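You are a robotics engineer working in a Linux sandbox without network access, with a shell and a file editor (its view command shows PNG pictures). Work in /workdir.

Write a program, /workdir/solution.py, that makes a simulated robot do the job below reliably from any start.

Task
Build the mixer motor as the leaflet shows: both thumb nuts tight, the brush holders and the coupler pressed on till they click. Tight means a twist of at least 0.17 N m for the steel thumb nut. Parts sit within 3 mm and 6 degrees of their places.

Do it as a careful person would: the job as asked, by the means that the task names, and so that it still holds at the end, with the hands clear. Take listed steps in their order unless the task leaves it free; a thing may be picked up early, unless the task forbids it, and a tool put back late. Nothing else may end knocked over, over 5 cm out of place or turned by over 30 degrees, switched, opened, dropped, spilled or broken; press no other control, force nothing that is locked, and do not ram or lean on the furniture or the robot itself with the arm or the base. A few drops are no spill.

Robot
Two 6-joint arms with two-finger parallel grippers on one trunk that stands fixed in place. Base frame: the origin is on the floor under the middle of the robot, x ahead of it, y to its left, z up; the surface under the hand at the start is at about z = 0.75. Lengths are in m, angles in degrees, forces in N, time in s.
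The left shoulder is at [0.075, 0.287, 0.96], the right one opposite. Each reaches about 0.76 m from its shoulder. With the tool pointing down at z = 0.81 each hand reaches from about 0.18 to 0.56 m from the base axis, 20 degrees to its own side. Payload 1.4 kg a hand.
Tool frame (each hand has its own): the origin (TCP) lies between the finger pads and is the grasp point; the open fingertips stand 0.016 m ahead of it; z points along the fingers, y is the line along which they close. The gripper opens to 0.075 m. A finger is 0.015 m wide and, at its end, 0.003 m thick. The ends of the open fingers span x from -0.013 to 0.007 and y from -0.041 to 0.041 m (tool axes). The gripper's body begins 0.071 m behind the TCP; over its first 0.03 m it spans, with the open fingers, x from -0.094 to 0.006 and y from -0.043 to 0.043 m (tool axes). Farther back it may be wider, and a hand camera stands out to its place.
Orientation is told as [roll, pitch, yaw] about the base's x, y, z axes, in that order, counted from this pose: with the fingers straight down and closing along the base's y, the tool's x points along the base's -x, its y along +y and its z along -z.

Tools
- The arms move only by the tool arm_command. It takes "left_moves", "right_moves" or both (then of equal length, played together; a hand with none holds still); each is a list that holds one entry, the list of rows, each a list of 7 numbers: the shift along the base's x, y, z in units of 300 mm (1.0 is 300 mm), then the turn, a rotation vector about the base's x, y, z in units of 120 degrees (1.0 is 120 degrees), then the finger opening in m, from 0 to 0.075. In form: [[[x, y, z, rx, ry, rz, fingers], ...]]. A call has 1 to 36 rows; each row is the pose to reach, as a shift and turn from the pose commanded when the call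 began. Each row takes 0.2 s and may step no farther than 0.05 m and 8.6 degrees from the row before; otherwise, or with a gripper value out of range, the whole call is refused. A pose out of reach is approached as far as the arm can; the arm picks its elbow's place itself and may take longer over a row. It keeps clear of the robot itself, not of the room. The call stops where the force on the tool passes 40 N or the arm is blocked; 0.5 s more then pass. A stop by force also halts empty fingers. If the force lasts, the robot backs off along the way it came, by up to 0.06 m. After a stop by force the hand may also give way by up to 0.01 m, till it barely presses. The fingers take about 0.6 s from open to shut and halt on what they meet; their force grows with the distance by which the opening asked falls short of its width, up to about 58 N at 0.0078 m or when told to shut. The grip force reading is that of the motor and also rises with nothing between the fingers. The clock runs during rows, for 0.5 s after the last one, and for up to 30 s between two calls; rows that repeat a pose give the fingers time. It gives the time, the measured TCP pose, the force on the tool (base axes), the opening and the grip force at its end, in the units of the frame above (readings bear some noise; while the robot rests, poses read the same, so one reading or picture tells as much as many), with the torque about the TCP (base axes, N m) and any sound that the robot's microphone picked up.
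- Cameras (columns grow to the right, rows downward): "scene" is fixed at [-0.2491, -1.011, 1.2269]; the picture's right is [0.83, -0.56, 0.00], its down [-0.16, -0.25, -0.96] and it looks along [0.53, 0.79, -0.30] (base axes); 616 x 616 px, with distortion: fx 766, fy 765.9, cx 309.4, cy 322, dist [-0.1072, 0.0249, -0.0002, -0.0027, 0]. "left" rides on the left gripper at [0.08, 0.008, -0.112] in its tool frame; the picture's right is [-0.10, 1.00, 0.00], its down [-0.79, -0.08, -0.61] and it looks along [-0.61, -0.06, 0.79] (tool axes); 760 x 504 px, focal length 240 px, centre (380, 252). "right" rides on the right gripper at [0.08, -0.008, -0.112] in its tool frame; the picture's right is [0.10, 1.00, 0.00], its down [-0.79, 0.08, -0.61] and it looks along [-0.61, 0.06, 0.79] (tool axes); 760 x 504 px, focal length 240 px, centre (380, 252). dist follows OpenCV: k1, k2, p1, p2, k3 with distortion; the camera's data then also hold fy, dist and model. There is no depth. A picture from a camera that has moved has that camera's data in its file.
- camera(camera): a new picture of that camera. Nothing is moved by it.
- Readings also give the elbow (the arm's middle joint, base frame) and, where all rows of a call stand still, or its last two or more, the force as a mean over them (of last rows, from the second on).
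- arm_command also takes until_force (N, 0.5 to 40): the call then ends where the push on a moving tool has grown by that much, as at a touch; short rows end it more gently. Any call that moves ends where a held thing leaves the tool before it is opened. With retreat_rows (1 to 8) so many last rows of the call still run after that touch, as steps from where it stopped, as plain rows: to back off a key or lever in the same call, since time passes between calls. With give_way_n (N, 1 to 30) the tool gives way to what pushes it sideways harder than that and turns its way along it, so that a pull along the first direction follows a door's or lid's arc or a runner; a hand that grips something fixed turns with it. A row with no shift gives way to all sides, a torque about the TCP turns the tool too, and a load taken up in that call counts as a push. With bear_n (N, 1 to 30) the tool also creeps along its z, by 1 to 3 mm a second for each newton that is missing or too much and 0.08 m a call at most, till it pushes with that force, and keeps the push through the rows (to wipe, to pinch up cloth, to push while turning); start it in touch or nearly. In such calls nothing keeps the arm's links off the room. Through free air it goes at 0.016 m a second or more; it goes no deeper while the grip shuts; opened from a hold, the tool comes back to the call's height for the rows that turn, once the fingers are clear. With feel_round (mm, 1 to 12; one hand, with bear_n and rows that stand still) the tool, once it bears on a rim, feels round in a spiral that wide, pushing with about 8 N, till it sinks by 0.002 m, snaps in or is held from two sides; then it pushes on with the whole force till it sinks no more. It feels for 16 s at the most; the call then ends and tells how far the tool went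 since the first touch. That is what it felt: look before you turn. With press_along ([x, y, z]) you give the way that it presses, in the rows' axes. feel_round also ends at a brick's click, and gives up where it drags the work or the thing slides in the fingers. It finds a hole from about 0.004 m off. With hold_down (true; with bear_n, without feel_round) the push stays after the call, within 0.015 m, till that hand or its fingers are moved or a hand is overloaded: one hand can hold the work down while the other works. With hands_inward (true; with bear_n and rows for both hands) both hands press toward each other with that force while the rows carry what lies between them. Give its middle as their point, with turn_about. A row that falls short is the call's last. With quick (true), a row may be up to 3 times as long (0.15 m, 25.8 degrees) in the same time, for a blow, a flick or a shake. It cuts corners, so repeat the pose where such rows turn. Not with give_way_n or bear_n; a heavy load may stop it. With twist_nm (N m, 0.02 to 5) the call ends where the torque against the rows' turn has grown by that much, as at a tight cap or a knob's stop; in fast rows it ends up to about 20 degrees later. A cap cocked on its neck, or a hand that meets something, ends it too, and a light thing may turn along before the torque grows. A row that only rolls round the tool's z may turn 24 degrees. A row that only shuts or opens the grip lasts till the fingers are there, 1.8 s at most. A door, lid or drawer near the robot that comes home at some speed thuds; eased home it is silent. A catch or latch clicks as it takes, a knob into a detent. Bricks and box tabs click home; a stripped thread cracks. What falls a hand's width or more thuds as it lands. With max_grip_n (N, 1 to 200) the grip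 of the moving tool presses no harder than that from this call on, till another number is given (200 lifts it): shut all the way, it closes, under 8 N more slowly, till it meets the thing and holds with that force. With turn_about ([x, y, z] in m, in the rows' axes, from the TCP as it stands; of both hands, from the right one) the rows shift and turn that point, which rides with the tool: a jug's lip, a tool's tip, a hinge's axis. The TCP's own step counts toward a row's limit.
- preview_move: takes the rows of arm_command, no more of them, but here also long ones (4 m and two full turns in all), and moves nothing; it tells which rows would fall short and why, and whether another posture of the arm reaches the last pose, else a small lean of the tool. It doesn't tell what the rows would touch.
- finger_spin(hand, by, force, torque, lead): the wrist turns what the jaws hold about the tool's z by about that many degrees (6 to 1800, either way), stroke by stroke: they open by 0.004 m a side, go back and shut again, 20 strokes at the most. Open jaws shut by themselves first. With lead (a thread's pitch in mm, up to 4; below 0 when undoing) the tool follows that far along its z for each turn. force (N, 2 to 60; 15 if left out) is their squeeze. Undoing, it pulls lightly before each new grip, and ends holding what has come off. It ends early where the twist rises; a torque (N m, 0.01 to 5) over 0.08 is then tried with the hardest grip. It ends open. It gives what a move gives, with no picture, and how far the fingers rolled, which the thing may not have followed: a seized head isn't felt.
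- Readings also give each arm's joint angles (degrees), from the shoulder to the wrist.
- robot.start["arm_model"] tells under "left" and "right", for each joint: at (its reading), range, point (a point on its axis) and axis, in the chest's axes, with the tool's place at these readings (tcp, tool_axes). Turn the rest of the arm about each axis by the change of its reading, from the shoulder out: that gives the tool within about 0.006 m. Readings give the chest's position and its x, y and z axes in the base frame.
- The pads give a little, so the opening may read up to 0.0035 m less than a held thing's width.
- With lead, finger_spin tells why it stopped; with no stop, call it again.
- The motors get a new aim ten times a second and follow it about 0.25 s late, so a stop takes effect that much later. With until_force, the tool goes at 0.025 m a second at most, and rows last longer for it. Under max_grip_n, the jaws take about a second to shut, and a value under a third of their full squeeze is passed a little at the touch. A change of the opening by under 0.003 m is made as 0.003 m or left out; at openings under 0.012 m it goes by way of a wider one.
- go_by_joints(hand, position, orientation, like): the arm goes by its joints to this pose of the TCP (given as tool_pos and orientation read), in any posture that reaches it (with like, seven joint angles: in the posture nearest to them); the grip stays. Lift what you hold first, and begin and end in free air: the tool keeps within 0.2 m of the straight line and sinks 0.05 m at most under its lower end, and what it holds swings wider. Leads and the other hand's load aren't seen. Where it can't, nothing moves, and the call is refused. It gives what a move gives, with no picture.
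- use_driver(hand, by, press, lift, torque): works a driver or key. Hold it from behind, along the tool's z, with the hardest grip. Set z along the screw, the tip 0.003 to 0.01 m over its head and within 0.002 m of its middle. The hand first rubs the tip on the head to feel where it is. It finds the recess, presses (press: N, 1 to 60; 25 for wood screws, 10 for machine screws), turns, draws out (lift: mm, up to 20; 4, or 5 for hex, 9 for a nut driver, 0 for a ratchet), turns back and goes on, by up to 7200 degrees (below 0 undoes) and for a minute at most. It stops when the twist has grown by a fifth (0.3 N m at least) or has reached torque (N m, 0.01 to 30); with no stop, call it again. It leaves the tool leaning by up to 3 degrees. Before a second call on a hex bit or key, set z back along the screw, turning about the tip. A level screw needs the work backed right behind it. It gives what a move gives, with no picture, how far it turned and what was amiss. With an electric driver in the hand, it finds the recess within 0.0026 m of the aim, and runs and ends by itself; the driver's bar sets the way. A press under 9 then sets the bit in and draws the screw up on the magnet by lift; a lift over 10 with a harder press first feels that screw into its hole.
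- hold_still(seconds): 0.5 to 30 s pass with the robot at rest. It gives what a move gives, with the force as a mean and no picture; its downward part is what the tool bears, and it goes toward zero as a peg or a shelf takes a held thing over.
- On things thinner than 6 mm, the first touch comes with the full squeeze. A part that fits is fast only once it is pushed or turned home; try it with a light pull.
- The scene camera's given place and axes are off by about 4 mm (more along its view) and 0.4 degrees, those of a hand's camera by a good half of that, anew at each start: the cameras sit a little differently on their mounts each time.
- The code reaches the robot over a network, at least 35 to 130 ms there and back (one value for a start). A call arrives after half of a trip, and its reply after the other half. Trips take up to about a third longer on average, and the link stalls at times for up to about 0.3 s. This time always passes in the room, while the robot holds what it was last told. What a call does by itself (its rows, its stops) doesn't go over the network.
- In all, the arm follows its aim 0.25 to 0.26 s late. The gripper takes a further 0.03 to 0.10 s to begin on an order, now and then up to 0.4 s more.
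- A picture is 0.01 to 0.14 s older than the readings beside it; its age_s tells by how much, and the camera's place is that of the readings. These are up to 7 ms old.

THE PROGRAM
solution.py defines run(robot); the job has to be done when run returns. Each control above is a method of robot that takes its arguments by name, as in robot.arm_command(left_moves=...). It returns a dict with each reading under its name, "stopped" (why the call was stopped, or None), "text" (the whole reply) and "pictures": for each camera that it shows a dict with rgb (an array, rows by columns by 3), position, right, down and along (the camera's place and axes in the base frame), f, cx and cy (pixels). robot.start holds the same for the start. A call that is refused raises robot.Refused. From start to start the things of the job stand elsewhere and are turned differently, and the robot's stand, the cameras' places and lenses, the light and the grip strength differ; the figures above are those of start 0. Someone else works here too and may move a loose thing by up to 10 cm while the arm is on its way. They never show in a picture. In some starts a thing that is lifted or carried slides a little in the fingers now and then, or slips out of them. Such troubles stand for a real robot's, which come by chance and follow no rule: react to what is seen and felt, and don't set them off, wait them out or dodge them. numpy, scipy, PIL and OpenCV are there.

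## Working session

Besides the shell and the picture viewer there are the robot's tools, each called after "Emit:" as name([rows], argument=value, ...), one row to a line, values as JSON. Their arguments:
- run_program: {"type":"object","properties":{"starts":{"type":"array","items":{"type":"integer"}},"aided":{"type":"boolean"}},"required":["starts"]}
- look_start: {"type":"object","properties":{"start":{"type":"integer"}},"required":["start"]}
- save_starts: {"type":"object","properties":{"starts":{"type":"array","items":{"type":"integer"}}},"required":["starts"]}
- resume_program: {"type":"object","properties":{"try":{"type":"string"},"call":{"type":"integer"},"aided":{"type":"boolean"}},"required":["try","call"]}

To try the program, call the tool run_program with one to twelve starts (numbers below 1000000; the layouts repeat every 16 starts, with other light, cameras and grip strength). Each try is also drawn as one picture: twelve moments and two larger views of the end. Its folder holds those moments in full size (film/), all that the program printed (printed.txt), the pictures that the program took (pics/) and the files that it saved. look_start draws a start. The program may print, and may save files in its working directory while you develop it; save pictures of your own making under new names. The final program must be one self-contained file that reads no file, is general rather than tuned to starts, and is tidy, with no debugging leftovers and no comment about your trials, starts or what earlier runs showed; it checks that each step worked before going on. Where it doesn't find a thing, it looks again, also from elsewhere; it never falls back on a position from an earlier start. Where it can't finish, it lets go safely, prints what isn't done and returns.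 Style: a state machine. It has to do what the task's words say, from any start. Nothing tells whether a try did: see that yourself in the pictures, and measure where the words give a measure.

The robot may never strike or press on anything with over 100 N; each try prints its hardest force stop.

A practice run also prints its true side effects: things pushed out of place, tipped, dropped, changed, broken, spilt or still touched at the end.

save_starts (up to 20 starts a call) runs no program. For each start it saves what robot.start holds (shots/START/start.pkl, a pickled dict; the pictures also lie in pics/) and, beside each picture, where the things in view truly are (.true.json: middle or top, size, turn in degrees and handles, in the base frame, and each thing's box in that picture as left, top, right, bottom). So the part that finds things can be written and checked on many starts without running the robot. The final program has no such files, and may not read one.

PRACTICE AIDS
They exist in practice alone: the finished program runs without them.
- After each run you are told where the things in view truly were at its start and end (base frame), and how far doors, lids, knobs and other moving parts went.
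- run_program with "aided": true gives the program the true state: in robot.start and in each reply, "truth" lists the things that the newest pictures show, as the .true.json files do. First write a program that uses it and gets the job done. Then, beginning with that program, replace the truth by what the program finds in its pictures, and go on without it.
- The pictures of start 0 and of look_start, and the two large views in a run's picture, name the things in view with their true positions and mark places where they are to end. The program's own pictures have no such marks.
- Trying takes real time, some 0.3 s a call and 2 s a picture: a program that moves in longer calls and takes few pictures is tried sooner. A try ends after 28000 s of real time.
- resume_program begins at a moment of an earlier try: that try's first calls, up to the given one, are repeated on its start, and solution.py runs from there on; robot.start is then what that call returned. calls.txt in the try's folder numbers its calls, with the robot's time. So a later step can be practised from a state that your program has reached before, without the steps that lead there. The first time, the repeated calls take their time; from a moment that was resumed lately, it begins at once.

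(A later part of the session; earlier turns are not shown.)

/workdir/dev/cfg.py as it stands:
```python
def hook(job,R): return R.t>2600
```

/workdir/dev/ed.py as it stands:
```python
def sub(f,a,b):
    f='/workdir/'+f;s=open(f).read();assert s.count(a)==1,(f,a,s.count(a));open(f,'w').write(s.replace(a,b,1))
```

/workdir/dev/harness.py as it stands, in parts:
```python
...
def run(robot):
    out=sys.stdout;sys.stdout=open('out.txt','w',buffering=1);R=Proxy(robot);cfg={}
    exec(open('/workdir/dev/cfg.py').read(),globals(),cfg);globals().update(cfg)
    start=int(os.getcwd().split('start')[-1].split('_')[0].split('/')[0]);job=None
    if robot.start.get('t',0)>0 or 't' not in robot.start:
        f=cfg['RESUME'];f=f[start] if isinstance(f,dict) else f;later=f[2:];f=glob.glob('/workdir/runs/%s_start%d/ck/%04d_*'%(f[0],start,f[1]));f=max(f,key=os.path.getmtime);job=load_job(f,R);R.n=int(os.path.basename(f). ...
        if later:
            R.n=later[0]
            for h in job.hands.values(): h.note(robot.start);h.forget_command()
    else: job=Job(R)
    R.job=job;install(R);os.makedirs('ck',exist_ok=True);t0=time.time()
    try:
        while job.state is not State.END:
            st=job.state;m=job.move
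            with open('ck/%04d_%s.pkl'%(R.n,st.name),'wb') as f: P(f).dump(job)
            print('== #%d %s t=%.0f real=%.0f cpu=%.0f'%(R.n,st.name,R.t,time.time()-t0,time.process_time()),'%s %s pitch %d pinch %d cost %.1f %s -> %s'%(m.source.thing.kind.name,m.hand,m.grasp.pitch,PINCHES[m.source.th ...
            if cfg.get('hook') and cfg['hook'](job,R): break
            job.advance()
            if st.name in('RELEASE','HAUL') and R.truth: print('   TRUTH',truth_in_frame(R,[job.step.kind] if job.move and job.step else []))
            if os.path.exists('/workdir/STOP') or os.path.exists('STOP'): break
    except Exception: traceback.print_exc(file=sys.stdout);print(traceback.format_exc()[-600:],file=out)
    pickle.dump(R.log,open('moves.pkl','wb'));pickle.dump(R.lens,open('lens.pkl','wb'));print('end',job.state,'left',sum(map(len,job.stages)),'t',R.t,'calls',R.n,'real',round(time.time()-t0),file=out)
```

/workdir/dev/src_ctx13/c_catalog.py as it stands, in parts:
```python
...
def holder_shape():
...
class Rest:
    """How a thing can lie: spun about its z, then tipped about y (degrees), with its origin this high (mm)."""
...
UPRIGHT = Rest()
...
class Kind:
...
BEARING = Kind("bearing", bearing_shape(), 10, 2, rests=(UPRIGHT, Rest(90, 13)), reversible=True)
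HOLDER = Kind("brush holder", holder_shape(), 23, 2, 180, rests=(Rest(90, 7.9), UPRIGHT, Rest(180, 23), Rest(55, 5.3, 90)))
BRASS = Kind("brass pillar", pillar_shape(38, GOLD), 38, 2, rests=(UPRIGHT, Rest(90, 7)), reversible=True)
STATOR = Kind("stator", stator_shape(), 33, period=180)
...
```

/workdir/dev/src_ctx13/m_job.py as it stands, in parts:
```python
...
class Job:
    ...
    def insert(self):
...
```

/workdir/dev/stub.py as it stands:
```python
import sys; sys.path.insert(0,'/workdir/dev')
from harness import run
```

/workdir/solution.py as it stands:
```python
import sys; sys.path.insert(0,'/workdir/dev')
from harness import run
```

```bash
cd /workdir && cat src/g_fit.py src/h_find.py
```

```text
# ---------------------------------------------------------------- fitting models to pictures

ON_BENCH = np.array([20, 20, 0.3, 0.1, 0.1, 20.0])      # how far a pose may be off, in mm and degrees
AS_SEEN = np.array([2.5, 2.5, 1.2, 0.25, 0.25, 10])     # the same for a known thing, with the camera's error
FOUND, FAINT = 0.22, 0.14                               # how well a thing that is seen matches, and one that may be


class Sighting:
    """The edges of one thing that should show in one view."""

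    def __init__(self, view, thing, others=()):
        self.view, shape = view, thing.kind.shape
        points, tangents = shape.outline(carry(inverse(thing.pose), view.eye))
        placed = carry(thing.pose, points)
        keep = view.covers(placed)
        if keep.any():
            keep[keep] = ~view.behind(placed[keep], in_line(view.eye, thing, others))
        self.share = keep.mean()
        self.points, self.tangents = points[keep], tangents[keep]
        run = (view.slopes(placed[keep]) @ (self.tangents @ thing.pose[:3, :3].T)[..., None])[..., 0]
        self.weights = np.minimum(length(run) * shape.spacing * MM / 2.5, 1)
        self.along = unit(run)
        self.across = self.along[:, ::-1] * [1, -1]
        self.size = self.weights.sum()

    def scores(self, poses):
        """For each pose, how much of the outline lies on edges of the right direction."""
        pick = slice(None, None, len(self.points) // 120 + 1)
        field = sample(self.view.edge_field, self.view.project(carry(poses, self.points[pick])))
        x, y = self.across[pick].T
        return (field * np.c_[x * x - y * y, 2 * x * y]).sum(-1) @ self.weights[pick] * pick.step

    def misses(self, T, reach):
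        """Pixels from each model point to the edge that fits it best, and how clear that edge is."""
        steps = np.arange(-reach - 1, reach + 1.01, 0.5)
        line = self.view.project(carry(T, self.points))[:, None] + steps[:, None] * self.across[:, None]
        tones = sum(sample(self.view.tones, line + k * self.along[:, None]) / 3 / TONE_SCALE for k in (-0.8, 0, 0.8))
        slope = length(tones[:, 2:] - tones[:, :-2])
        before, here, after = slope[:, :-2], slope[:, 1:-1], slope[:, 2:]
        miss = steps[2:-2] + 0.25 * (before - after) / np.minimum(before + after - 2 * here, -1e-9)
        clear = ((here > before) & (here >= after)) * here ** 2 / (here ** 2 + 0.07 ** 2)
        best = np.arange(len(miss)), (clear * here ** 0.3 * np.exp(-0.5 * (miss / (0.6 * reach)) ** 2)).argmax(1)
        return np.clip(miss[best], -reach, reach), clear[best]

    def terms(self, T, reach):
        """Normal equations for a step (mm, degrees) of T."""
        miss, clear = self.misses(T, reach)
        placed = carry(T, self.points)
        J = (self.across[:, None] @ self.view.slopes(placed))[:, 0]
        J = np.c_[J, np.cross(placed - T[:3, 3], J)] * STEP
        weighted = J.T * (self.weights * clear / (1 + (miss / (0.3 * reach)) ** 2))
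        return weighted @ J, weighted @ miss

    def match(self, T):
        """The weight of the model points that lie on an edge, beyond those that would by chance."""
        miss, clear = self.misses(T, 2.5)
        close = max(0.6, 0.4 * MM * self.view.focal / self.view.local(T[:3, 3])[2])
        return self.weights @ (clear * (1.4 * np.exp(-0.5 * (miss / close) ** 2) - 0.4))


def in_line(eye, thing, others):
    """Those of the others that may stand between eye and thing."""
    sight, found = thing.middle - eye, []
    for other in others:
        to_other = other.middle - eye
        along = np.clip(to_other @ sight / (sight @ sight), 0, 1)
        if other is not thing and length(to_other - along * sight) < other.kind.extent + thing.kind.extent:
            found.append(other)
    return found


def sightings(thing, views, others=(), most=6):
    """The views that show most of the thing."""
    near = [view for view in views if view.local(thing.middle)[2] > 0.03 and length(view.eye - thing.middle) < 0.6]
    found = [Sighting(view, thing, others) for view in near if view.covers(thing.skin[::5]).any()]
    return sorted((s for s in found if s.size > (4 if s.share > 0.25 else 50)), key=lambda s: -s.size)[:most]


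def refine(thing, seen, spread, reaches=(3, 2.5, 2, 1.5, 1.5), expected=None, axes=np.eye(3)):
    """Moves the thing onto the edges seen. spread, in the given axes, tells how far it may be from expected."""
    if not seen:
        return 0.0
    expected = thing.pose if expected is None else expected
    frame = np.kron(np.eye(2), axes)
    prior, slack = frame @ np.diag(spread ** -2.0) @ frame.T, np.diag(VIEW_SLACK[:3] ** -2)
    shifts = np.zeros((len(seen), 3))
    for reach in reaches:
        H, g, own = prior.copy(), prior @ (gap(thing.pose, expected) / STEP), []
        for sighting, shift in zip(seen, shifts):
            Hv, gv = sighting.terms(shifted(thing.pose, shift * MM), reach)
            K = np.linalg.solve(Hv[:3, :3] + slack, np.c_[Hv[:3], gv[:3] - slack @ shift]) * (len(seen) > 1)
            H, g = H + Hv - Hv[:, :3] @ K[:, :6], g + gv - Hv[:, :3] @ K[:, 6]
            own.append(K)
        step = np.linalg.solve(H, g)
        thing.pose = nudged(thing.pose, step * STEP)
        shifts += [K[:, 6] - K[:, :6] @ step for K in own]
    matches = [s.match(shifted(thing.pose, shift * MM)) for s, shift in zip(seen, shifts)]
    return sum(matches) / sum(s.size for s in seen)


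def steps_grid(*axes):
    """All pose steps that combine the given values (mm and degrees)."""
    return np.stack(np.meshgrid(*axes, indexing="ij"), -1).reshape(-1, 6) * STEP


def either_way(limit, step):
    return step * np.arange(-round(limit / step), round(limit / step) + 1)


def best_of(poses, seen):
    return poses[np.argmax(sum(sighting.scores(poses) for sighting in seen))]


def relocate(thing, views, others=(), reach=6.0):
    """Finds a thing on the bench near where it is thought to be. Returns how well it matches (0 to 1)."""
    seen = sightings(thing, views, others)
    if not seen:
        return 0.0
    fine = np.degrees(1.5 * MM / length((thing.skin - thing.middle)[:, :2]).max())
    turns = either_way(min(fine * max(3, reach / 1.5), 25), fine) if thing.turns else [0]
    shifts = either_way(reach, 1.0 if reach < 8 else 1.5)
    thing.pose = best_of(nudged(thing.settled, steps_grid(shifts, shifts, [0], [0], [0], turns)), seen[:3])
    return refine(thing, sightings(thing, [s.view for s in seen], others) or seen, ON_BENCH)


def see_again(thing, view, others, reaches, least):
    """Finds a thing in one view, the nearest likeness first. Its pose takes in what the view's own place is off by."""
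    before, best = thing.settled, (0.0, thing.pose)
    for reach in reaches:
        thing.pose = before
        relocate(thing, [view], others, reach)
        match = refine(thing, sightings(thing, [view], others), AS_SEEN, (2, 1.5, 1.5), before)
        if match > (best[0] + 0.15 if best[0] else least):
            best = match, thing.pose
        if match > 2 * FOUND:
            break
    thing.pose = best[1]
    return best[0]


def calibrate_by_things(views, calibrations, things, earlier):
    """Bundle adjustment on the things' edges, on top of the earlier equations: it ties the views to the bench."""
    seen = [sightings(thing, views, things, 8) for thing in things]
    moved = np.zeros(6 * len(views))
    for reach in (2.5, 2, 1.5, 1.5):
        information, pull, solutions = earlier[0].copy(), earlier[1] - earlier[0] @ moved, []
        for thing, own in zip(things, seen):
            H, link = np.diag(ON_BENCH ** -2.0), np.zeros((len(moved), 6))
            g = H @ (gap(thing.pose, thing.settled) / STEP)
            for sighting in own:
                Hv, gv = sighting.terms(thing.pose, reach)
                lever, at = -np.eye(6), 6 * views.index(sighting.view) + np.arange(6)
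                lever[:3, 3:] = np.cross(np.eye(3), thing.pose[:3, 3] - sighting.view.eye) * np.radians(1) / MM
                information[np.ix_(at, at)] += lever.T @ Hv @ lever
                pull[at] += lever.T @ gv
                H, g, link[at] = H + Hv, g + gv, lever.T @ Hv
            solutions.append(np.linalg.solve(H, np.c_[link.T, g]))
            information, pull = information - link @ solutions[-1][:, :-1], pull - link @ solutions[-1][:, -1]
        steps = adjust_cameras(views, calibrations, information, pull).ravel()
        moved += steps
        for thing, solution in zip(things, solutions):
            thing.pose = nudged(thing.pose, (solution[:, -1] - solution[:, :-1] @ steps) * STEP)


# ---------------------------------------------------------------- finding things on the bench

WORK_AREA = np.array([[0.15, -0.58], [0.74, 0.58]])
LEDGES = {"peg board": (PLANK, BLOCK), "frame": (PLATE_TOP,), "motor": (PLATE_TOP,)}    # things may lie on these


class Relief:
    """The edges of several views, laid onto level planes over an area of the bench."""

    CELL = 2 * MM
    RIM = 56        # cells added all round, so that a thing may reach beyond the area

    def __init__(self, views, area):
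        self.corner = area[0] - self.RIM * self.CELL
        self.inner = np.ceil((area[1] - area[0]) / self.CELL).astype(int)
        self.size = self.inner + 2 * self.RIM
        cells = np.stack(np.meshgrid(*map(np.arange, self.size)), -1)[::4, ::4]
        ground = np.dstack([self.corner + cells * self.CELL, np.full(cells.shape[:2], BENCH + 0.012)])
        cover = sum(view.sees(ground) * self.trust(view, ground) for view in views) + 0.15
        self.cover = cv2.resize(cv2.blur(cover, (3, 3)).astype(np.float32), tuple(self.size))[..., None]
        self.edges, self.levels = [np.concatenate(part) for part in zip(*map(self.edges_of, views))], {}

    @staticmethod
    def trust(view, points):
        """Rises to 1 with the number of pixels on a square millimetre."""
        depth = np.maximum(view.local(points)[..., 2], 0.02)
        return np.minimum((view.focal * 1.2 * MM) ** 2 * (view.eye[2] - BENCH) / depth ** 3, 1)

    def edges_of(self, view):
        """Each edge point's place on the bench, its shift for a metre of height, its normal and its weight."""
        pixels, normal, weight = view.edgels
        rays, beside = view.rays(pixels), view.rays(pixels + np.c_[-np.sin(normal), np.cos(normal)])
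        keep = (rays[:, 2] < -0.25) & (view.open_field[pixels[:, 1].astype(int), pixels[:, 0].astype(int)] > 0)
        slant, next_slant = (r[keep, :2] / r[keep, 2:] for r in (rays, beside))
        height = view.eye[2] - BENCH
        spots, run = view.eye[:2] - slant * height, (next_slant - slant) * height
        weight = weight[keep] * length(run) / self.CELL * self.trust(view, at_height(spots, BENCH))
        near = (spots > self.corner).all(1) & (spots < self.corner + self.size * self.CELL).all(1)
        keep = near & (length(spots - view.eye[:2]) < 0.45)
        return spots[keep], slant[keep], np.arctan2(run[keep, 1], run[keep, 0]), weight[keep]

    def level(self, k):
        if k not in self.levels:
            spots, slant, direction, weight = self.edges
            cells = (spots + slant * k * self.CELL - self.corner) / self.CELL
            field = gather(cells, direction, weight, tuple(self.size[::-1]), 0.55) / self.cover
            self.levels[k] = cv2.split(field)
        return self.levels[k]

    def sweep(self, kind, T):
        """For each cell, how well the level edges of a thing lying like T over that cell fit."""
        points, tangents = kind.shape.outline(carry(inverse(T), [0.002, 0.001, BENCH + 2]))
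        points, tangents = carry(T, points) - BENCH * UP, tangents @ T[:3, :3].T
        flat = np.flatnonzero((np.abs(tangents[:, 2]) < 0.5) & (points[:, 2] > 2 * MM))
        flat = flat[np.linspace(0, len(flat) - 1, min(len(flat), 56)).astype(int)]
        total = np.zeros(self.inner[::-1], np.float32)
        for (i, j, k), (x, y) in zip(np.round(points[flat] / self.CELL).astype(int), unit(tangents[flat, :2])):
            for field, share in zip(self.level(k), (x * x - y * y, 2 * x * y)):
                cv2.scaleAdd(field[self.RIM + j:, self.RIM + i:][:self.inner[1], :self.inner[0]], share, total, total)
        return total / len(flat)

    def candidates(self, kind, rest, taken):
        """Things of the kind, resting so, at free places where they fit; the best first."""
        period = kind.period if not rest.on_side else 180 if kind.reversible else 360
        yaws = spaced(0, period, min(np.degrees(3 * MM / kind.extent), 15))[:-1] if period else [0]
        best, best_yaw = np.full(self.inner[::-1], -1, np.float32), np.zeros(self.inner[::-1], np.float32)
        for yaw in yaws:
            total = self.sweep(kind, kind.resting(rest, yaw, (0, 0)))
            best_yaw[total > best] = yaw
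            np.maximum(best, total, out=best)
        rows, columns = np.nonzero((best >= cv2.dilate(best, np.ones((9, 9), np.uint8))) & (best > 0.04))
        order = np.argsort(-best[rows, columns])[:60]
        spots = self.corner + (np.c_[columns, rows][order] + self.RIM) * self.CELL
        for yaw, spot in zip(best_yaw[rows, columns][order], spots):
            thing = Thing(kind, kind.resting(rest, yaw, spot), rest)
            if not crowded(thing, taken):
                yield thing


def colour_fit(thing, views, others=(), inset=-0.01):
    """How like the thing's own colour its marks look (0 to 1); if it can, by those that lie inset from its outline."""
    shape, fits = thing.kind.shape, []
    if shape.colour is None:
        return 1.0
    marks = carry(thing.pose, shape.marks)
    for view in views:
        eye = carry(inverse(thing.pose), view.eye)
        shown = (view.covers(marks) & ~hidden(eye, shape.marks, shape.solids, MM)
                 & ~view.behind(marks, in_line(view.eye, thing, others)))
        inner = shown & hidden(eye, 2 * shape.marks - eye, shape.solids, inset)
        if shown.any():
            colour = np.median(view.colours(marks[inner if inner.any() else shown]), 0)
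            red, green, blue = np.log((colour + 5) / (shape.colour + 5))
            misses = np.array([green / 0.6, (red - green) / 0.22, (green - blue) / 0.27])
            fits.append(np.exp(-0.5 * misses @ misses))
    return np.mean(fits) if fits else 0.5


def rate(thing, views, others=(), reach=3.0):
    """Settles the thing where it fits best nearby and rates it by edges and colour."""
    match = relocate(thing, views, others, reach)
    if match < FAINT:
        return 0.0
    return match * (0.4 + 0.6 * colour_fit(thing, [s.view for s in sightings(thing, views, others)], others))


def overlap(a, b):
    """Whether one of two things reaches well into the other; a peg may."""
    if length(a.middle - b.middle) > a.kind.extent + b.kind.extent:
        return False
    tests = [(b, a.skin)] if b.kind is BOARD else [(p, np.vstack([q.skin, q.middle])) for p, q in ((a, b), (b, a))]
    return any(depth_in(carry(inverse(p.pose), points), p.kind.shape.solids).max() > 2 * MM for p, points in tests)


def depth_in(points, solids):
    """How deep each point lies in the solids; outside them, about minus its distance."""
    return np.max([-(points @ planes[:, :3].T + planes[:, 3]).max(-1) for planes in solids], 0)


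def search(wanted, views, known, area=WORK_AREA, any_rest=False, least=FOUND, plausible=None):
    """Looks for things of the wanted kinds beside the known ones, the large ones first."""
    if not wanted:
        return []
    relief, found = Relief(views, area), []
    for group in (group for group in (KINDS[:2], KINDS[2:6], KINDS[6:]) if set(group) & set(wanted)):
        rated, taken = [], known + found
        bases = [(base, Relief(views, bounds(base.skin))) for base in taken
                 if base.kind.name in LEDGES and (any_rest or base.kind is BOARD) and within(base.skin, area).any()]
        ledges = [(base, over, top) for base, over in bases for top in LEDGES[base.kind.name][:1 + any_rest]]
        for kind in (kind for kind in group if kind in wanted):
            for rest in kind.rests if any_rest else kind.rests[:1]:
                things = list(islice(filter(plausible, relief.candidates(kind, rest, taken)), 5 + len(wanted) // 3))
                for base, over, top in ledges:
                    on_ledge = over.candidates(kind, replace(rest, lift=rest.lift + top), taken)
                    things += islice((thing for thing in on_ledge if stands_over(thing, base, top)), 2)
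                rated += [(rate(thing, views, taken), thing) for thing in things]
        for rating, thing in sorted(rated, key=lambda pair: -pair[0]):
            room = sum(other.kind is thing.kind for other in found) < wanted.count(thing.kind)
            if rating > least and room and not crowded(thing, known + found):
                found.append(thing)
    return found


def lacking(kinds):
    """The kind of each thing of the job that is not among these."""
    return [kind for kind in KINDS for _ in range(kind.count - kinds.count(kind))]


def crowded(thing, others):
    return any(overlap(thing, other) for other in others)


def stands_over(thing, base, top):
    foot = at_height(thing.middle[:2], BENCH + (top - 4) * MM)
    return depth_in(carry(inverse(base.pose), foot), base.kind.shape.solids) > -MM


def bounds(points, margin=0.0):
    return np.array([points[:, :2].min(0) - margin, points[:, :2].max(0) + margin])


def within(points, area):
    return (points[..., :2] >= area[0]).all(-1) & (points[..., :2] <= area[1]).all(-1)
```

```bash
cd /workdir && python3 - <<'E'
import sys; sys.path.insert(0,'dev')
from ed import sub
sub('src/c_catalog.py','''HOLDER = Kind("brush holder", holder_shape(), 23, 2, 180, rests=(Rest(90, 7.9), UPRIGHT, Rest(180, 23), Rest(55, 5.3, 90)))''','''HOLDER = Kind("brush holder", holder_shape(), 23, 2, 180,
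              rests=(Rest(90, 7.9), UPRIGHT, Rest(180, 23), Rest(55, 5.3, 90)))''')
E
python3 dev/build.py && awk 'length>120' solution.py | wc -l && python3 -c "import solution" && wc -l solution.py && df -h /workdir | tail -1 && du -sh runs && (python3 -m pyflakes solution.py 2>&1 | head)
```

```text
0
2500 solution.py
/dev/vda        252G   24G   58G  29% /
21G	runs
python3.13: No module named pyflakes
```

Emit:
run_program(starts=[96,97,98,99,100,101,102,103], aided=false)

```text
start 96: the program ran to its end; ended at 1256 s after 724 calls; force stops 0; side effects: none; picture: runs/040_start96/film.png
truly, at the start (base frame, m): motor frame middle [0.485, 0.047, 0.804], turned -96.0 degrees; ball bearing middle [0.401, 0.122, 0.755], turned -180.0 degrees; ball bearing middle [0.455, -0.065, 0.755], turned 107.0 degrees; long brass pillar middle [0.404, -0.007, 0.769], turned -178.0 degrees; short blue pillar middle [0.454, -0.191, 0.76], turned 66.0 degrees; long brass pillar middle [0.342, -0.148, 0.769], turned 108.0 degrees; short blue pillar middle [0.314, -0.271, 0.76], turned -60.0 degrees; stator middle [0.366, 0.348, 0.766], turned 129.0 degrees; armature middle [0.5, -0.132, 0.811], turned 93.0 degrees; bearing bridge middle [0.484, 0.2, 0.756], turned 164.0 degrees; cooling fan middle [0.486, 0.377, 0.759], turned 145.0 degrees; brush holder middle [0.593, -0.06, 0.758], turned -5.0 degrees; steel thumb nut middle [0.417, -0.36, 0.757], turned 46.0 degrees; brush holder middle [0.435, -0.288, 0.758], turned 20.0 degrees; steel thumb nut middle [0.36, -0.049, 0.757], turned -161.0 degrees; black coupler middle [0.579, 0.05, 0.759], turned 145.0 degrees
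truly, at the end (base frame, m): motor frame middle [0.393, 0.047, 0.804], turned -120.0 degrees; long brass pillar middle [0.373, 0.013, 0.783], turned -143.0 degrees; short blue pillar middle [0.373, 0.012, 0.832], turned -39.0 degrees; stator middle [0.392, 0.046, 0.812], turned 60.0 degrees; bearing bridge middle [0.393, 0.046, 0.848], turned -120.0 degrees; cooling fan middle [0.392, 0.045, 0.869], turned 155.0 degrees; brush holder middle [0.417, 0.033, 0.783], turned -120.0 degrees; steel thumb nut middle [0.412, 0.081, 0.857], turned 88.0 degrees; brush holder middle [0.368, 0.06, 0.782], turned -120.0 degrees; steel thumb nut middle [0.373, 0.012, 0.857], turned -50.0 degrees; black coupler middle [0.392, 0.046, 0.888], turned -119.0 degrees
Setback in PICK: the bearing is not where it was
The motor is built.

start 97: the program ran to its end; ended at 1413 s after 778 calls; force stops 0; side effects: none; picture: runs/040_start97/film.png
truly, at the start (base frame, m): motor frame middle [0.529, -0.022, 0.804], turned 167.0 degrees; ball bearing middle [0.399, 0.271, 0.755], turned -171.0 degrees; ball bearing middle [0.581, 0.128, 0.755], turned -88.0 degrees; long brass pillar middle [0.619, -0.279, 0.769], turned 1.0 degrees; short blue pillar middle [0.408, -0.398, 0.76], turned -12.0 degrees; long brass pillar middle [0.429, -0.119, 0.769], turned 81.0 degrees; short blue pillar middle [0.402, -0.001, 0.76], turned 80.0 degrees; stator middle [0.474, 0.169, 0.766], turned -113.0 degrees; armature middle [0.467, -0.357, 0.811], turned 171.0 degrees; bearing bridge middle [0.427, 0.382, 0.756], turned 2.0 degrees; cooling fan middle [0.341, 0.041, 0.759], turned -66.0 degrees; brush holder middle [0.483, -0.269, 0.758], turned 138.0 degrees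; steel thumb nut middle [0.446, -0.16, 0.757], turned 106.0 degrees; brush holder middle [0.6, -0.231, 0.758], turned -122.0 degrees; steel thumb nut middle [0.393, -0.239, 0.757], turned -35.0 degrees; black coupler middle [0.592, 0.268, 0.759], turned -148.0 degrees
truly, at the end (base frame, m): motor frame middle [0.417, -0.093, 0.804], turned -171.0 degrees; ball bearing middle [0.417, -0.094, 0.774], turned 165.0 degrees; ball bearing middle [0.418, -0.093, 0.855], turned -141.0 degrees; long brass pillar middle [0.457, -0.086, 0.783], turned 14.0 degrees; short blue pillar middle [0.457, -0.087, 0.832], turned 14.0 degrees; long brass pillar middle [0.378, -0.1, 0.783], turned 108.0 degrees; short blue pillar middle [0.377, -0.1, 0.832], turned 75.0 degrees; stator middle [0.417, -0.093, 0.812], turned 9.0 degrees; armature middle [0.418, -0.093, 0.829], turned -175.0 degrees; bearing bridge middle [0.417, -0.093, 0.848], turned -171.0 degrees; cooling fan middle [0.418, -0.093, 0.869], turned -50.0 degrees; brush holder middle [0.422, -0.121, 0.783], turned 10.0 degrees; steel thumb nut middle [0.378, -0.1, 0.857], turned 60.0 degrees; brush holder middle [0.413, -0.066, 0.782], turned -170.0 degrees; steel thumb nut middle [0.457, -0.087, 0.857], turned 85.0 degrees; black coupler middle [0.418, -0.093, 0.888], turned 155.0 degrees
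Setback in PICK: the blue pillar is not where it was
The motor is built.

start 98: the program ran to its end; ended at 1313 s after 731 calls; force stops 0; side effects: none; picture: runs/040_start98/film.png
truly, at the start (base frame, m): motor frame middle [0.41, 0.037, 0.804], turned -96.0 degrees; ball bearing middle [0.447, 0.344, 0.755], turned 143.0 degrees; ball bearing middle [0.234, -0.092, 0.755], turned -29.0 degrees; long brass pillar middle [0.486, 0.206, 0.769], turned -89.0 degrees; short blue pillar middle [0.334, 0.023, 0.76], turned 97.0 degrees; long brass pillar middle [0.254, -0.004, 0.769], turned -25.0 degrees; short blue pillar middle [0.272, -0.297, 0.76], turned 68.0 degrees; stator middle [0.236, 0.163, 0.766], turned 111.0 degrees; armature middle [0.374, -0.083, 0.811], turned -154.0 degrees; bearing bridge middle [0.402, 0.19, 0.756], turned 15.0 degrees; cooling fan middle [0.338, 0.375, 0.759], turned 93.0 degrees; brush holder middle [0.462, -0.356, 0.758], turned -41.0 degrees; steel thumb nut middle [0.495, 0.061, 0.757], turned -114.0 degrees; brush holder middle [0.368, -0.302, 0.758], turned -130.0 degrees; steel thumb nut middle [0.273, -0.172, 0.757], turned -178.0 degrees; black coupler middle [0.324, 0.29, 0.759], turned 113.0 degrees
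truly, at the end (base frame, m): motor frame middle [0.371, 0.046, 0.804], turned -121.0 degrees; ball bearing middle [0.371, 0.046, 0.855], turned 149.0 degrees; ball bearing middle [0.371, 0.047, 0.774], turned 149.0 degrees; long brass pillar middle [0.351, 0.012, 0.783], turned 4.0 degrees; short blue pillar middle [0.351, 0.013, 0.832], turned 31.0 degrees; stator middle [0.371, 0.046, 0.812], turned 59.0 degrees; armature middle [0.371, 0.047, 0.829], turned -106.0 degrees; bearing bridge middle [0.372, 0.047, 0.848], turned 59.0 degrees; cooling fan middle [0.371, 0.046, 0.869], turned 89.0 degrees; brush holder middle [0.347, 0.061, 0.782], turned 59.0 degrees; steel thumb nut middle [0.392, 0.081, 0.857], turned 165.0 degrees; brush holder middle [0.395, 0.032, 0.782], turned -122.0 degrees; steel thumb nut middle [0.35, 0.012, 0.857], turned 158.0 degrees; black coupler middle [0.371, 0.047, 0.888], turned 116.0 degrees; peg board middle [0.445, -0.175, 0.761], turned -90.0 degrees; casing middle [0.512, 0.64, 0.759], turned -95.0 degrees
Setback in BRING: the left hand was stopped: stopped in row 6 (left hand): the held thing left the tool; the commanded pose is now the measured one
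Setback in BRING: the left hand was stopped: stopped in row 7 (left hand): the held thing left the tool; the commanded pose is now the measured one
Setback in PICK: the thumb nut is not where it was
The motor is built.

start 99: the program ran to its end; ended at 1297 s after 757 calls; force stops 0; side effects: none; picture: runs/040_start99/film.png
truly, at the start (base frame, m): motor frame middle [0.455, -0.031, 0.804], turned -84.0 degrees; ball bearing middle [0.391, 0.082, 0.755], turned 142.0 degrees; ball bearing middle [0.324, 0.063, 0.755], turned -69.0 degrees; long brass pillar middle [0.565, -0.241, 0.769], turned 42.0 degrees; short blue pillar middle [0.323, -0.125, 0.76], turned -21.0 degrees; long brass pillar middle [0.279, -0.122, 0.769], turned -111.0 degrees; short blue pillar middle [0.536, 0.011, 0.76], turned -49.0 degrees; stator middle [0.34, -0.032, 0.766], turned -110.0 degrees; armature middle [0.321, -0.299, 0.811], turned 93.0 degrees; bearing bridge middle [0.407, 0.196, 0.756], turned 149.0 degrees; cooling fan middle [0.43, 0.321, 0.759], turned 113.0 degrees; brush holder middle [0.477, 0.107, 0.758], turned 69.0 degrees; steel thumb nut middle [0.396, -0.23, 0.757], turned -135.0 degrees; brush holder middle [0.429, -0.138, 0.758], turned 128.0 degrees; steel thumb nut middle [0.484, -0.413, 0.757], turned 52.0 degrees; black coupler middle [0.28, 0.195, 0.759], turned 46.0 degrees
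truly, at the end (base frame, m): motor frame middle [0.384, -0.024, 0.804], turned -59.0 degrees; ball bearing middle [0.384, -0.026, 0.855], turned 90.0 degrees; ball bearing middle [0.384, -0.025, 0.774], turned 113.0 degrees; long brass pillar middle [0.365, 0.01, 0.783], turned 82.0 degrees; short blue pillar middle [0.364, 0.01, 0.832], turned 47.0 degrees; long brass pillar middle [0.406, -0.059, 0.783], turned -83.0 degrees; short blue pillar middle [0.405, -0.059, 0.832], turned -68.0 degrees; stator middle [0.384, -0.025, 0.812], turned 121.0 degrees; armature middle [0.384, -0.025, 0.829], turned 171.0 degrees; bearing bridge middle [0.385, -0.025, 0.848], turned 120.0 degrees; cooling fan middle [0.384, -0.026, 0.869], turned 58.0 degrees; brush holder middle [0.408, -0.01, 0.782], turned -59.0 degrees; steel thumb nut middle [0.364, 0.01, 0.857], turned 11.0 degrees; brush holder middle [0.36, -0.039, 0.783], turned 121.0 degrees; steel thumb nut middle [0.405, -0.059, 0.857], turned -7.0 degrees; black coupler middle [0.384, -0.025, 0.888], turned 153.0 degrees
Setback in BRING: the left hand was stopped: stopped in row 1 (left hand): the held thing left the tool; the commanded pose is now the measured one
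The motor is built.

start 100: the program ran to its end; ended at 1366 s after 791 calls; force stops 0; side effects: none; picture: runs/040_start100/film.png
truly, at the start (base frame, m): motor frame middle [0.505, -0.095, 0.804], turned 88.0 degrees; ball bearing middle [0.422, 0.105, 0.755], turned 98.0 degrees; ball bearing middle [0.508, 0.088, 0.755], turned 171.0 degrees; long brass pillar middle [0.519, -0.25, 0.777], turned 62.0 degrees; short blue pillar middle [0.578, -0.342, 0.76], turned -109.0 degrees; long brass pillar middle [0.611, -0.177, 0.769], turned 140.0 degrees; short blue pillar middle [0.601, -0.267, 0.76], turned -141.0 degrees; stator middle [0.358, -0.116, 0.766], turned 29.0 degrees; armature middle [0.375, -0.289, 0.811], turned -117.0 degrees; bearing bridge middle [0.535, 0.281, 0.756], turned -14.0 degrees; cooling fan middle [0.56, 0.153, 0.759], turned 178.0 degrees; brush holder middle [0.6, -0.112, 0.758], turned -74.0 degrees; steel thumb nut middle [0.474, 0.025, 0.757], turned 165.0 degrees; brush holder middle [0.404, 0.019, 0.758], turned -154.0 degrees; steel thumb nut middle [0.415, -0.322, 0.757], turned 123.0 degrees; black coupler middle [0.587, 0.017, 0.759], turned -178.0 degrees
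truly, at the end (base frame, m): motor frame middle [0.386, -0.1, 0.804], turned 65.0 degrees; ball bearing middle [0.385, -0.1, 0.774], turned 130.0 degrees; ball bearing middle [0.385, -0.1, 0.855], turned 2.0 degrees; long brass pillar middle [0.37, -0.136, 0.783], turned 138.0 degrees; short blue pillar middle [0.369, -0.137, 0.832], turned 167.0 degrees; stator middle [0.386, -0.101, 0.812], turned -114.0 degrees; armature middle [0.385, -0.1, 0.829], turned -166.0 degrees; bearing bridge middle [0.385, -0.101, 0.848], turned -115.0 degrees; cooling fan middle [0.385, -0.1, 0.869], turned 156.0 degrees; brush holder middle [0.36, -0.089, 0.782], turned -114.0 degrees; steel thumb nut middle [0.369, -0.137, 0.857], turned -17.0 degrees; brush holder middle [0.411, -0.112, 0.782], turned 65.0 degrees; steel thumb nut middle [0.403, -0.064, 0.857], turned -89.0 degrees; black coupler middle [0.385, -0.1, 0.888], turned -170.0 degrees; peg board middle [0.501, -0.3, 0.761], turned -89.0 degrees
The motor is built.

start 101: the program ran to its end; ended at 1384 s after 809 calls; force stops 0; side effects: none; picture: runs/040_start101/film.png
truly, at the start (base frame, m): motor frame middle [0.56, 0.125, 0.804], turned -179.0 degrees; ball bearing middle [0.56, 0.343, 0.755], turned 117.0 degrees; ball bearing middle [0.638, 0.009, 0.755], turned 16.0 degrees; long brass pillar middle [0.373, 0.0, 0.769], turned -147.0 degrees; short blue pillar middle [0.419, 0.029, 0.76], turned 110.0 degrees; long brass pillar middle [0.475, -0.273, 0.769], turned 160.0 degrees; short blue pillar middle [0.429, -0.277, 0.76], turned -160.0 degrees; stator middle [0.41, 0.267, 0.766], turned -104.0 degrees; armature middle [0.466, -0.112, 0.811], turned 115.0 degrees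; bearing bridge middle [0.56, 0.256, 0.756], turned 88.0 degrees; cooling fan middle [0.551, 0.483, 0.759], turned 172.0 degrees; brush holder middle [0.641, 0.267, 0.758], turned 149.0 degrees; steel thumb nut middle [0.529, -0.039, 0.757], turned -139.0 degrees; brush holder middle [0.415, -0.191, 0.758], turned 86.0 degrees; steel thumb nut middle [0.656, -0.228, 0.757], turned -168.0 degrees; black coupler middle [0.513, 0.019, 0.759], turned -62.0 degrees
truly, at the end (base frame, m): motor frame middle [0.449, 0.143, 0.804], turned -174.0 degrees; ball bearing middle [0.449, 0.143, 0.774], turned 115.0 degrees; ball bearing middle [0.449, 0.144, 0.855], turned -57.0 degrees; long brass pillar middle [0.41, 0.139, 0.783], turned -138.0 degrees; short blue pillar middle [0.409, 0.14, 0.832], turned 42.0 degrees; long brass pillar middle [0.489, 0.147, 0.783], turned 146.0 degrees; short blue pillar middle [0.489, 0.147, 0.832], turned -116.0 degrees; stator middle [0.449, 0.143, 0.812], turned -174.0 degrees; armature middle [0.449, 0.143, 0.829], turned 123.0 degrees; bearing bridge middle [0.45, 0.143, 0.848], turned 6.0 degrees; cooling fan middle [0.449, 0.144, 0.869], turned -172.0 degrees; brush holder middle [0.446, 0.171, 0.783], turned -174.0 degrees; steel thumb nut middle [0.489, 0.147, 0.857], turned -86.0 degrees; steel thumb nut middle [0.409, 0.139, 0.857], turned 69.0 degrees; black coupler middle [0.449, 0.143, 0.888], turned -31.0 degrees
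Setback in BRING: the left hand was stopped: stopped in row 5 (left hand): the held thing left the tool; the commanded pose is now the measured one
The motor is built.

start 102: the program ran to its end; ended at 1414 s after 804 calls; force stops 0; side effects: none; picture: runs/040_start102/film.png
truly, at the start (base frame, m): motor frame middle [0.601, 0.037, 0.804], turned 94.0 degrees; ball bearing middle [0.479, 0.414, 0.755], turned -59.0 degrees; ball bearing middle [0.524, 0.334, 0.755], turned -112.0 degrees; long brass pillar middle [0.478, 0.061, 0.769], turned -84.0 degrees; short blue pillar middle [0.476, -0.155, 0.76], turned -16.0 degrees; long brass pillar middle [0.509, -0.004, 0.769], turned -167.0 degrees; short blue pillar middle [0.644, -0.257, 0.76], turned 177.0 degrees; stator middle [0.558, 0.227, 0.766], turned -50.0 degrees; armature middle [0.429, -0.242, 0.811], turned -76.0 degrees; bearing bridge middle [0.388, 0.07, 0.756], turned 100.0 degrees; cooling fan middle [0.623, 0.329, 0.759], turned -83.0 degrees; brush holder middle [0.499, -0.226, 0.758], turned 150.0 degrees; steel thumb nut middle [0.521, -0.142, 0.757], turned 77.0 degrees; brush holder middle [0.374, -0.248, 0.758], turned -155.0 degrees; steel thumb nut middle [0.475, 0.114, 0.757], turned 156.0 degrees; black coupler middle [0.452, 0.186, 0.759], turned -156.0 degrees
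truly, at the end (base frame, m): motor frame middle [0.432, -0.054, 0.804], turned 119.0 degrees; ball bearing middle [0.432, -0.055, 0.774], turned 74.0 degrees; ball bearing middle [0.432, -0.055, 0.855], turned 160.0 degrees; long brass pillar middle [0.452, -0.089, 0.783], turned 44.0 degrees; short blue pillar middle [0.451, -0.089, 0.832], turned -24.0 degrees; long brass pillar middle [0.413, -0.019, 0.783], turned -81.0 degrees; short blue pillar middle [0.413, -0.019, 0.832], turned -177.0 degrees; stator middle [0.433, -0.055, 0.812], turned -61.0 degrees; armature middle [0.432, -0.055, 0.829], turned -47.0 degrees; bearing bridge middle [0.432, -0.055, 0.848], turned 119.0 degrees; cooling fan middle [0.432, -0.055, 0.869], turned -118.0 degrees; steel thumb nut middle [0.413, -0.019, 0.857], turned -145.0 degrees; brush holder middle [0.408, -0.068, 0.782], turned 119.0 degrees; steel thumb nut middle [0.451, -0.089, 0.857], turned -168.0 degrees; black coupler middle [0.432, -0.055, 0.888], turned -52.0 degrees
Setback in PICK: the coupler is not where it was
The motor is built.

start 103: the program ran to its end; ended at 1299 s after 683 calls; force stops 0; side effects: none; picture: runs/040_start103/film.png
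truly, at the start (base frame, m): motor frame middle [0.367, -0.063, 0.804], turned 41.0 degrees; ball bearing middle [0.404, 0.313, 0.755], turned -7.0 degrees; ball bearing middle [0.45, 0.12, 0.755], turned 18.0 degrees; long brass pillar middle [0.308, 0.069, 0.769], turned -54.0 degrees; short blue pillar middle [0.29, -0.353, 0.76], turned 157.0 degrees; long brass pillar middle [0.454, -0.316, 0.769], turned 35.0 degrees; short blue pillar middle [0.34, -0.274, 0.76], turned 137.0 degrees; stator middle [0.338, 0.144, 0.766], turned -163.0 degrees; armature middle [0.309, -0.203, 0.811], turned 16.0 degrees; bearing bridge middle [0.208, -0.029, 0.756], turned 43.0 degrees; cooling fan middle [0.196, 0.13, 0.759], turned -66.0 degrees; brush holder middle [0.45, -0.246, 0.758], turned -165.0 degrees; steel thumb nut middle [0.452, -0.194, 0.757], turned 95.0 degrees; brush holder middle [0.314, -0.473, 0.758], turned -68.0 degrees; steel thumb nut middle [0.253, -0.227, 0.757], turned 34.0 degrees; black coupler middle [0.431, 0.177, 0.759], turned 72.0 degrees
truly, at the end (base frame, m): motor frame middle [0.367, -0.063, 0.804], turned 41.0 degrees; ball bearing middle [0.366, -0.063, 0.774], turned -15.0 degrees; long brass pillar middle [0.337, -0.089, 0.783], turned -87.0 degrees; short blue pillar middle [0.337, -0.088, 0.832], turned 153.0 degrees; stator middle [0.367, -0.062, 0.812], turned -139.0 degrees; armature middle [0.367, -0.062, 0.829], turned 37.0 degrees; bearing bridge middle [0.367, -0.062, 0.848], turned 41.0 degrees; cooling fan middle [0.366, -0.062, 0.869], turned -51.0 degrees; brush holder middle [0.348, -0.042, 0.783], turned -139.0 degrees; steel thumb nut middle [0.337, -0.089, 0.857], turned 33.0 degrees; brush holder middle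 [0.385, -0.084, 0.783], turned -139.0 degrees; steel thumb nut middle [0.397, -0.037, 0.857], turned 169.0 degrees; black coupler middle [0.367, -0.062, 0.888], turned 34.0 degrees; peg board middle [0.395, -0.275, 0.761], turned -90.0 degrees; casing middle [0.462, 0.54, 0.759], turned -95.0 degrees; casing middle [0.45, 0.675, 0.759], turned -125.0 degrees
Setback in PICK: the blue pillar is not where it was
Setback in PICK: the fan is not where it was
The motor is built.
```

```bash
cd /workdir && cp solution.py dev/solution_040.py && for s in 88 89 90 91 92 93 94 95; do echo "-- $s"; awk '/^== .*TIGHTEN/{printf "\n  nut: "} /twist /&&/lag/{printf "%s/%s ",$3,$5}' runs/039_start$s/out.txt; echo; done
```

```text
-- 88

  nut: 0.16/-1.9 0.26/-1.9 0.29/-2.5 0.20/-2.1 0.23/-2.1 0.30/-3.2 0.44/-3.5 
  nut: 0.15/-1.6 0.21/-2.1 0.31/-2.5 0.36/-2.9 
-- 89

  nut: 0.15/-1.9 0.16/-2.2 0.18/-2.4 0.30/-2.9 0.32/-3.3 0.38/-3.8 
  nut: 0.16/-2.1 0.22/-2.4 0.20/-2.2 0.09/-1.6 0.23/-2.3 0.28/-2.9 0.32/-3.2 0.39/-3.9 
-- 90

  nut: 0.15/-1.9 0.15/-1.8 0.14/-1.8 0.23/-2.0 0.26/-2.4 0.28/-3.1 0.47/-3.6 
  nut: 0.20/-2.5 0.19/-3.0 0.29/-3.2 0.36/-3.7 
-- 91

  nut: 0.16/-1.5 0.19/-2.0 0.30/-2.8 0.41/-3.3 
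  nut: 0.13/-1.7 0.30/-2.0 0.24/-2.2 0.31/-2.7 0.33/-3.2 
-- 92

  nut: 0.16/-2.0 0.23/-2.4 0.29/-2.9 0.39/-3.2 
  nut: 0.24/-2.3 0.31/-3.1 0.39/-3.2 
-- 93

  nut: 0.11/-1.6 0.23/-2.3 0.25/-2.8 0.32/-3.4 0.41/-3.6 
  nut: 0.17/-2.0 0.09/-1.5 0.12/-1.8 0.23/-2.3 0.24/-2.9 0.35/-3.3 0.39/-3.6 
-- 94

  nut: 0.13/-1.8 0.26/-2.3 0.29/-2.9 0.36/-3.5 
  nut: 0.11/-1.5 0.21/-1.9 0.25/-2.4 0.27/-3.1 0.39/-3.6 
-- 95

  nut: 0.16/-2.1 0.22/-2.4 0.27/-2.6 0.24/-2.9 0.15/-1.8 0.14/-2.0 0.27/-2.9 0.39/-3.6 
  nut: 0.17/-1.9 0.22/-2.1 0.27/-2.8 0.33/-2.8 0.35/-3.5 
```

View /workdir/runs/040_start96/film.png

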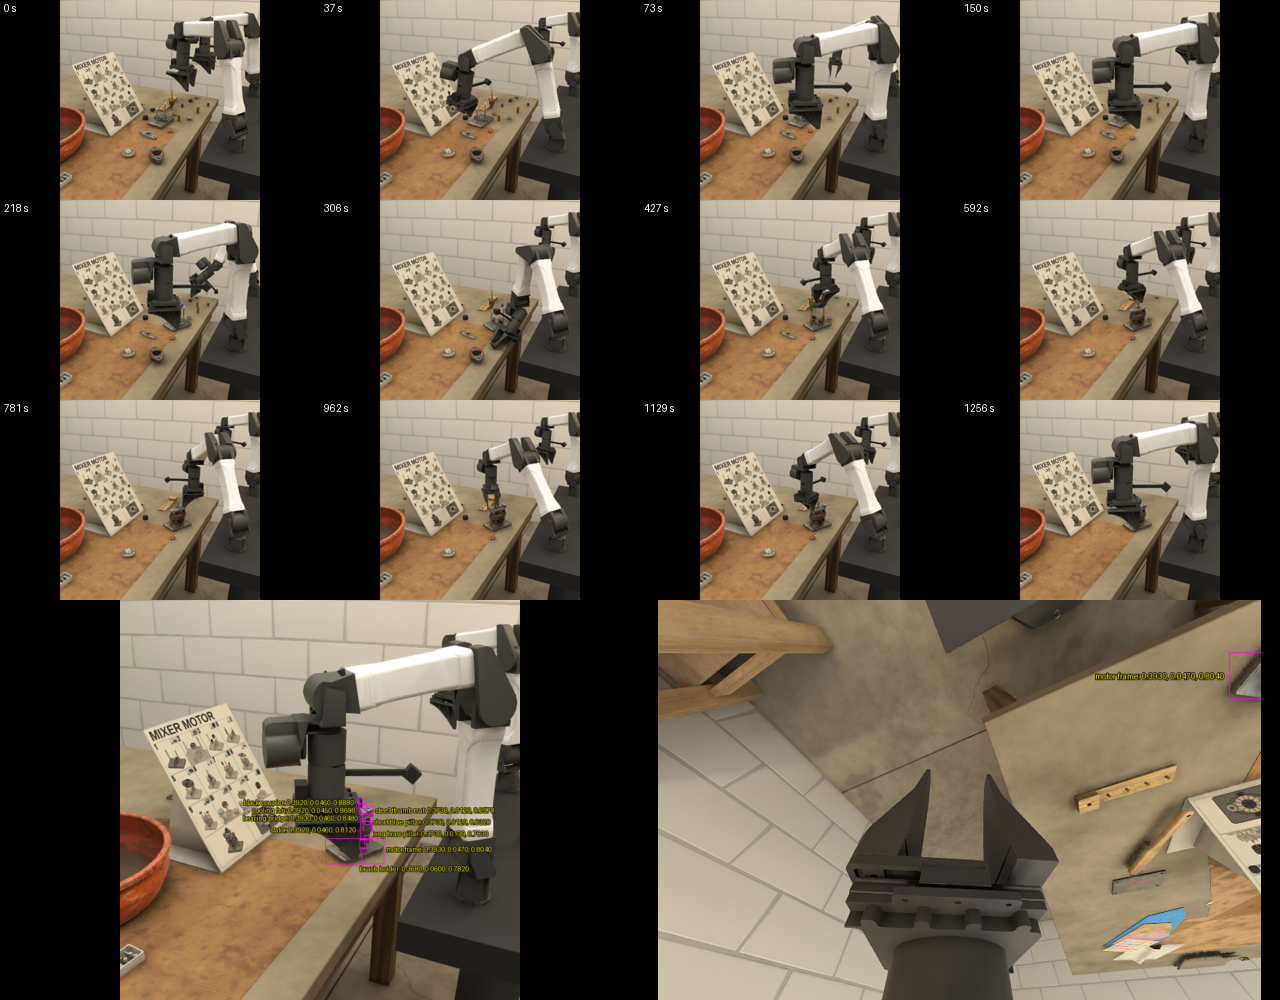

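```bash
cd /workdir && cat > dev/lastpics.py <<'E'
import sys,glob,cv2,numpy as np
run=sys.argv[1];ims=[]
for d in sorted(glob.glob(f'/workdir/runs/{run}_start*'),key=lambda d:int(d.split('start')[-1])):
    f=sorted((f for f in glob.glob(d+'/pics/*.png') if 'scene' not in f),key=lambda f:int(f.split('/')[-1].split('_')[0]))[-1]
    im=cv2.imread(f)[60:400,210:550];im=np.ascontiguousarray(im);cv2.putText(im,d.split('start')[-1],(5,20),0,.7,(0,255,255),2);ims.append(im)
ims+=[np.zeros_like(ims[0])]*(-len(ims)%4)
cv2.imwrite('/workdir/dev/last.png',np.vstack([np.hstack(ims[i:i+4]) for i in range(0,len(ims),4)]))
E
python3 dev/lastpics.py 040; ls runs/040_start96 runs/040_start96/pics | head -20; tail -3 runs/040_start96/calls.txt | cut -c1-300; grep -c snap runs/040_start*/calls.txt
python3 - <<'E'
import sys; sys.path.insert(0,'/workdir/dev')
from ed import sub
sub('dev/harness.py',"'real',round(time.time()-t0),file=out)","'real',round(time.time()-t0),'MB',__import__('resource').getrusage(0).ru_maxrss//1024,file=out)")
E
```

```text
runs/040_start96:
calls.txt
film
film.png
pics
printed.txt
solution.py

runs/040_start96/pics:
000_left.json
000_left.png
000_right.json
000_right.png
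000_scene.json
000_scene.png
005_left.json
005_left.png
007_left.json
007_left.png
010_left.json
722 1251.4 s arm_command
723 1252.1 s arm_command
724 1255.5 s arm_command
runs/040_start100/calls.txt:0
runs/040_start101/calls.txt:0
runs/040_start102/calls.txt:0
runs/040_start103/calls.txt:0
runs/040_start96/calls.txt:0
runs/040_start97/calls.txt:0
runs/040_start98/calls.txt:0
runs/040_start99/calls.txt:0
```

View /workdir/dev/last.png

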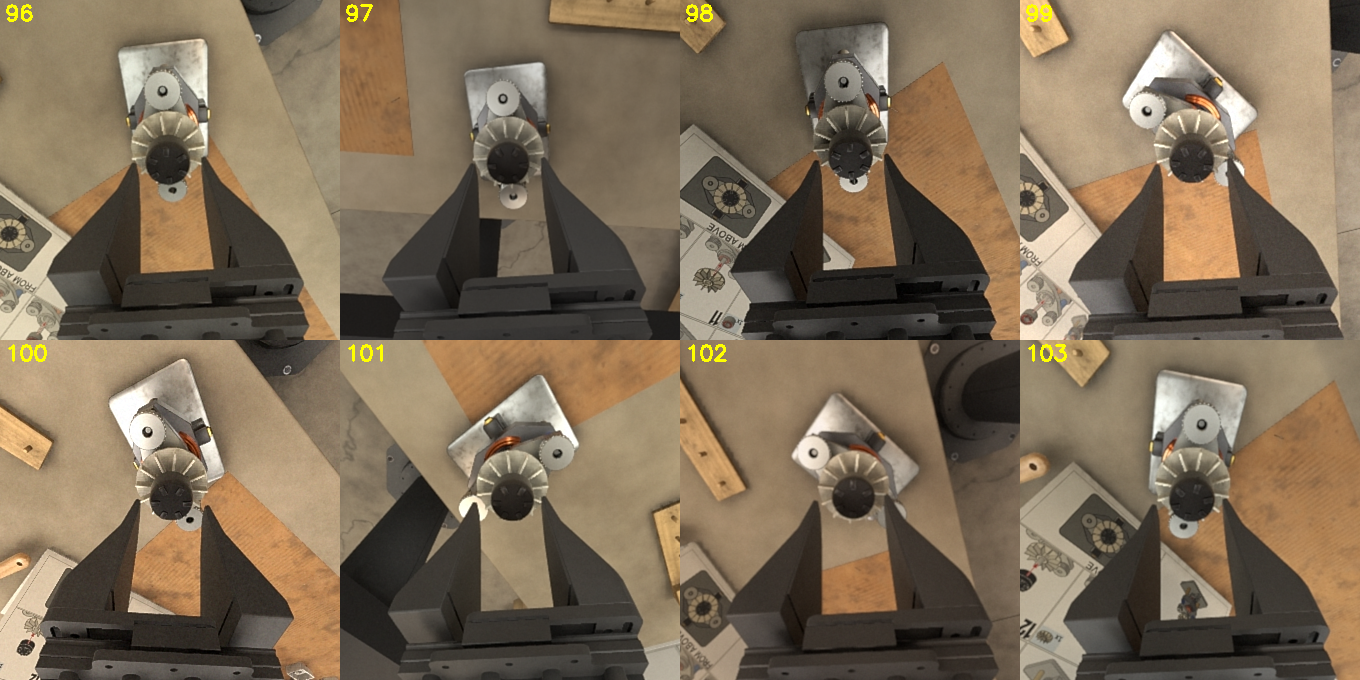

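```bash
cd /workdir && cp dev/stub.py solution.py && free -m | head -2
```

```text
               total        used        free      shared  buff/cache   available
Mem:            3984         438        3018          13         823        3545
```

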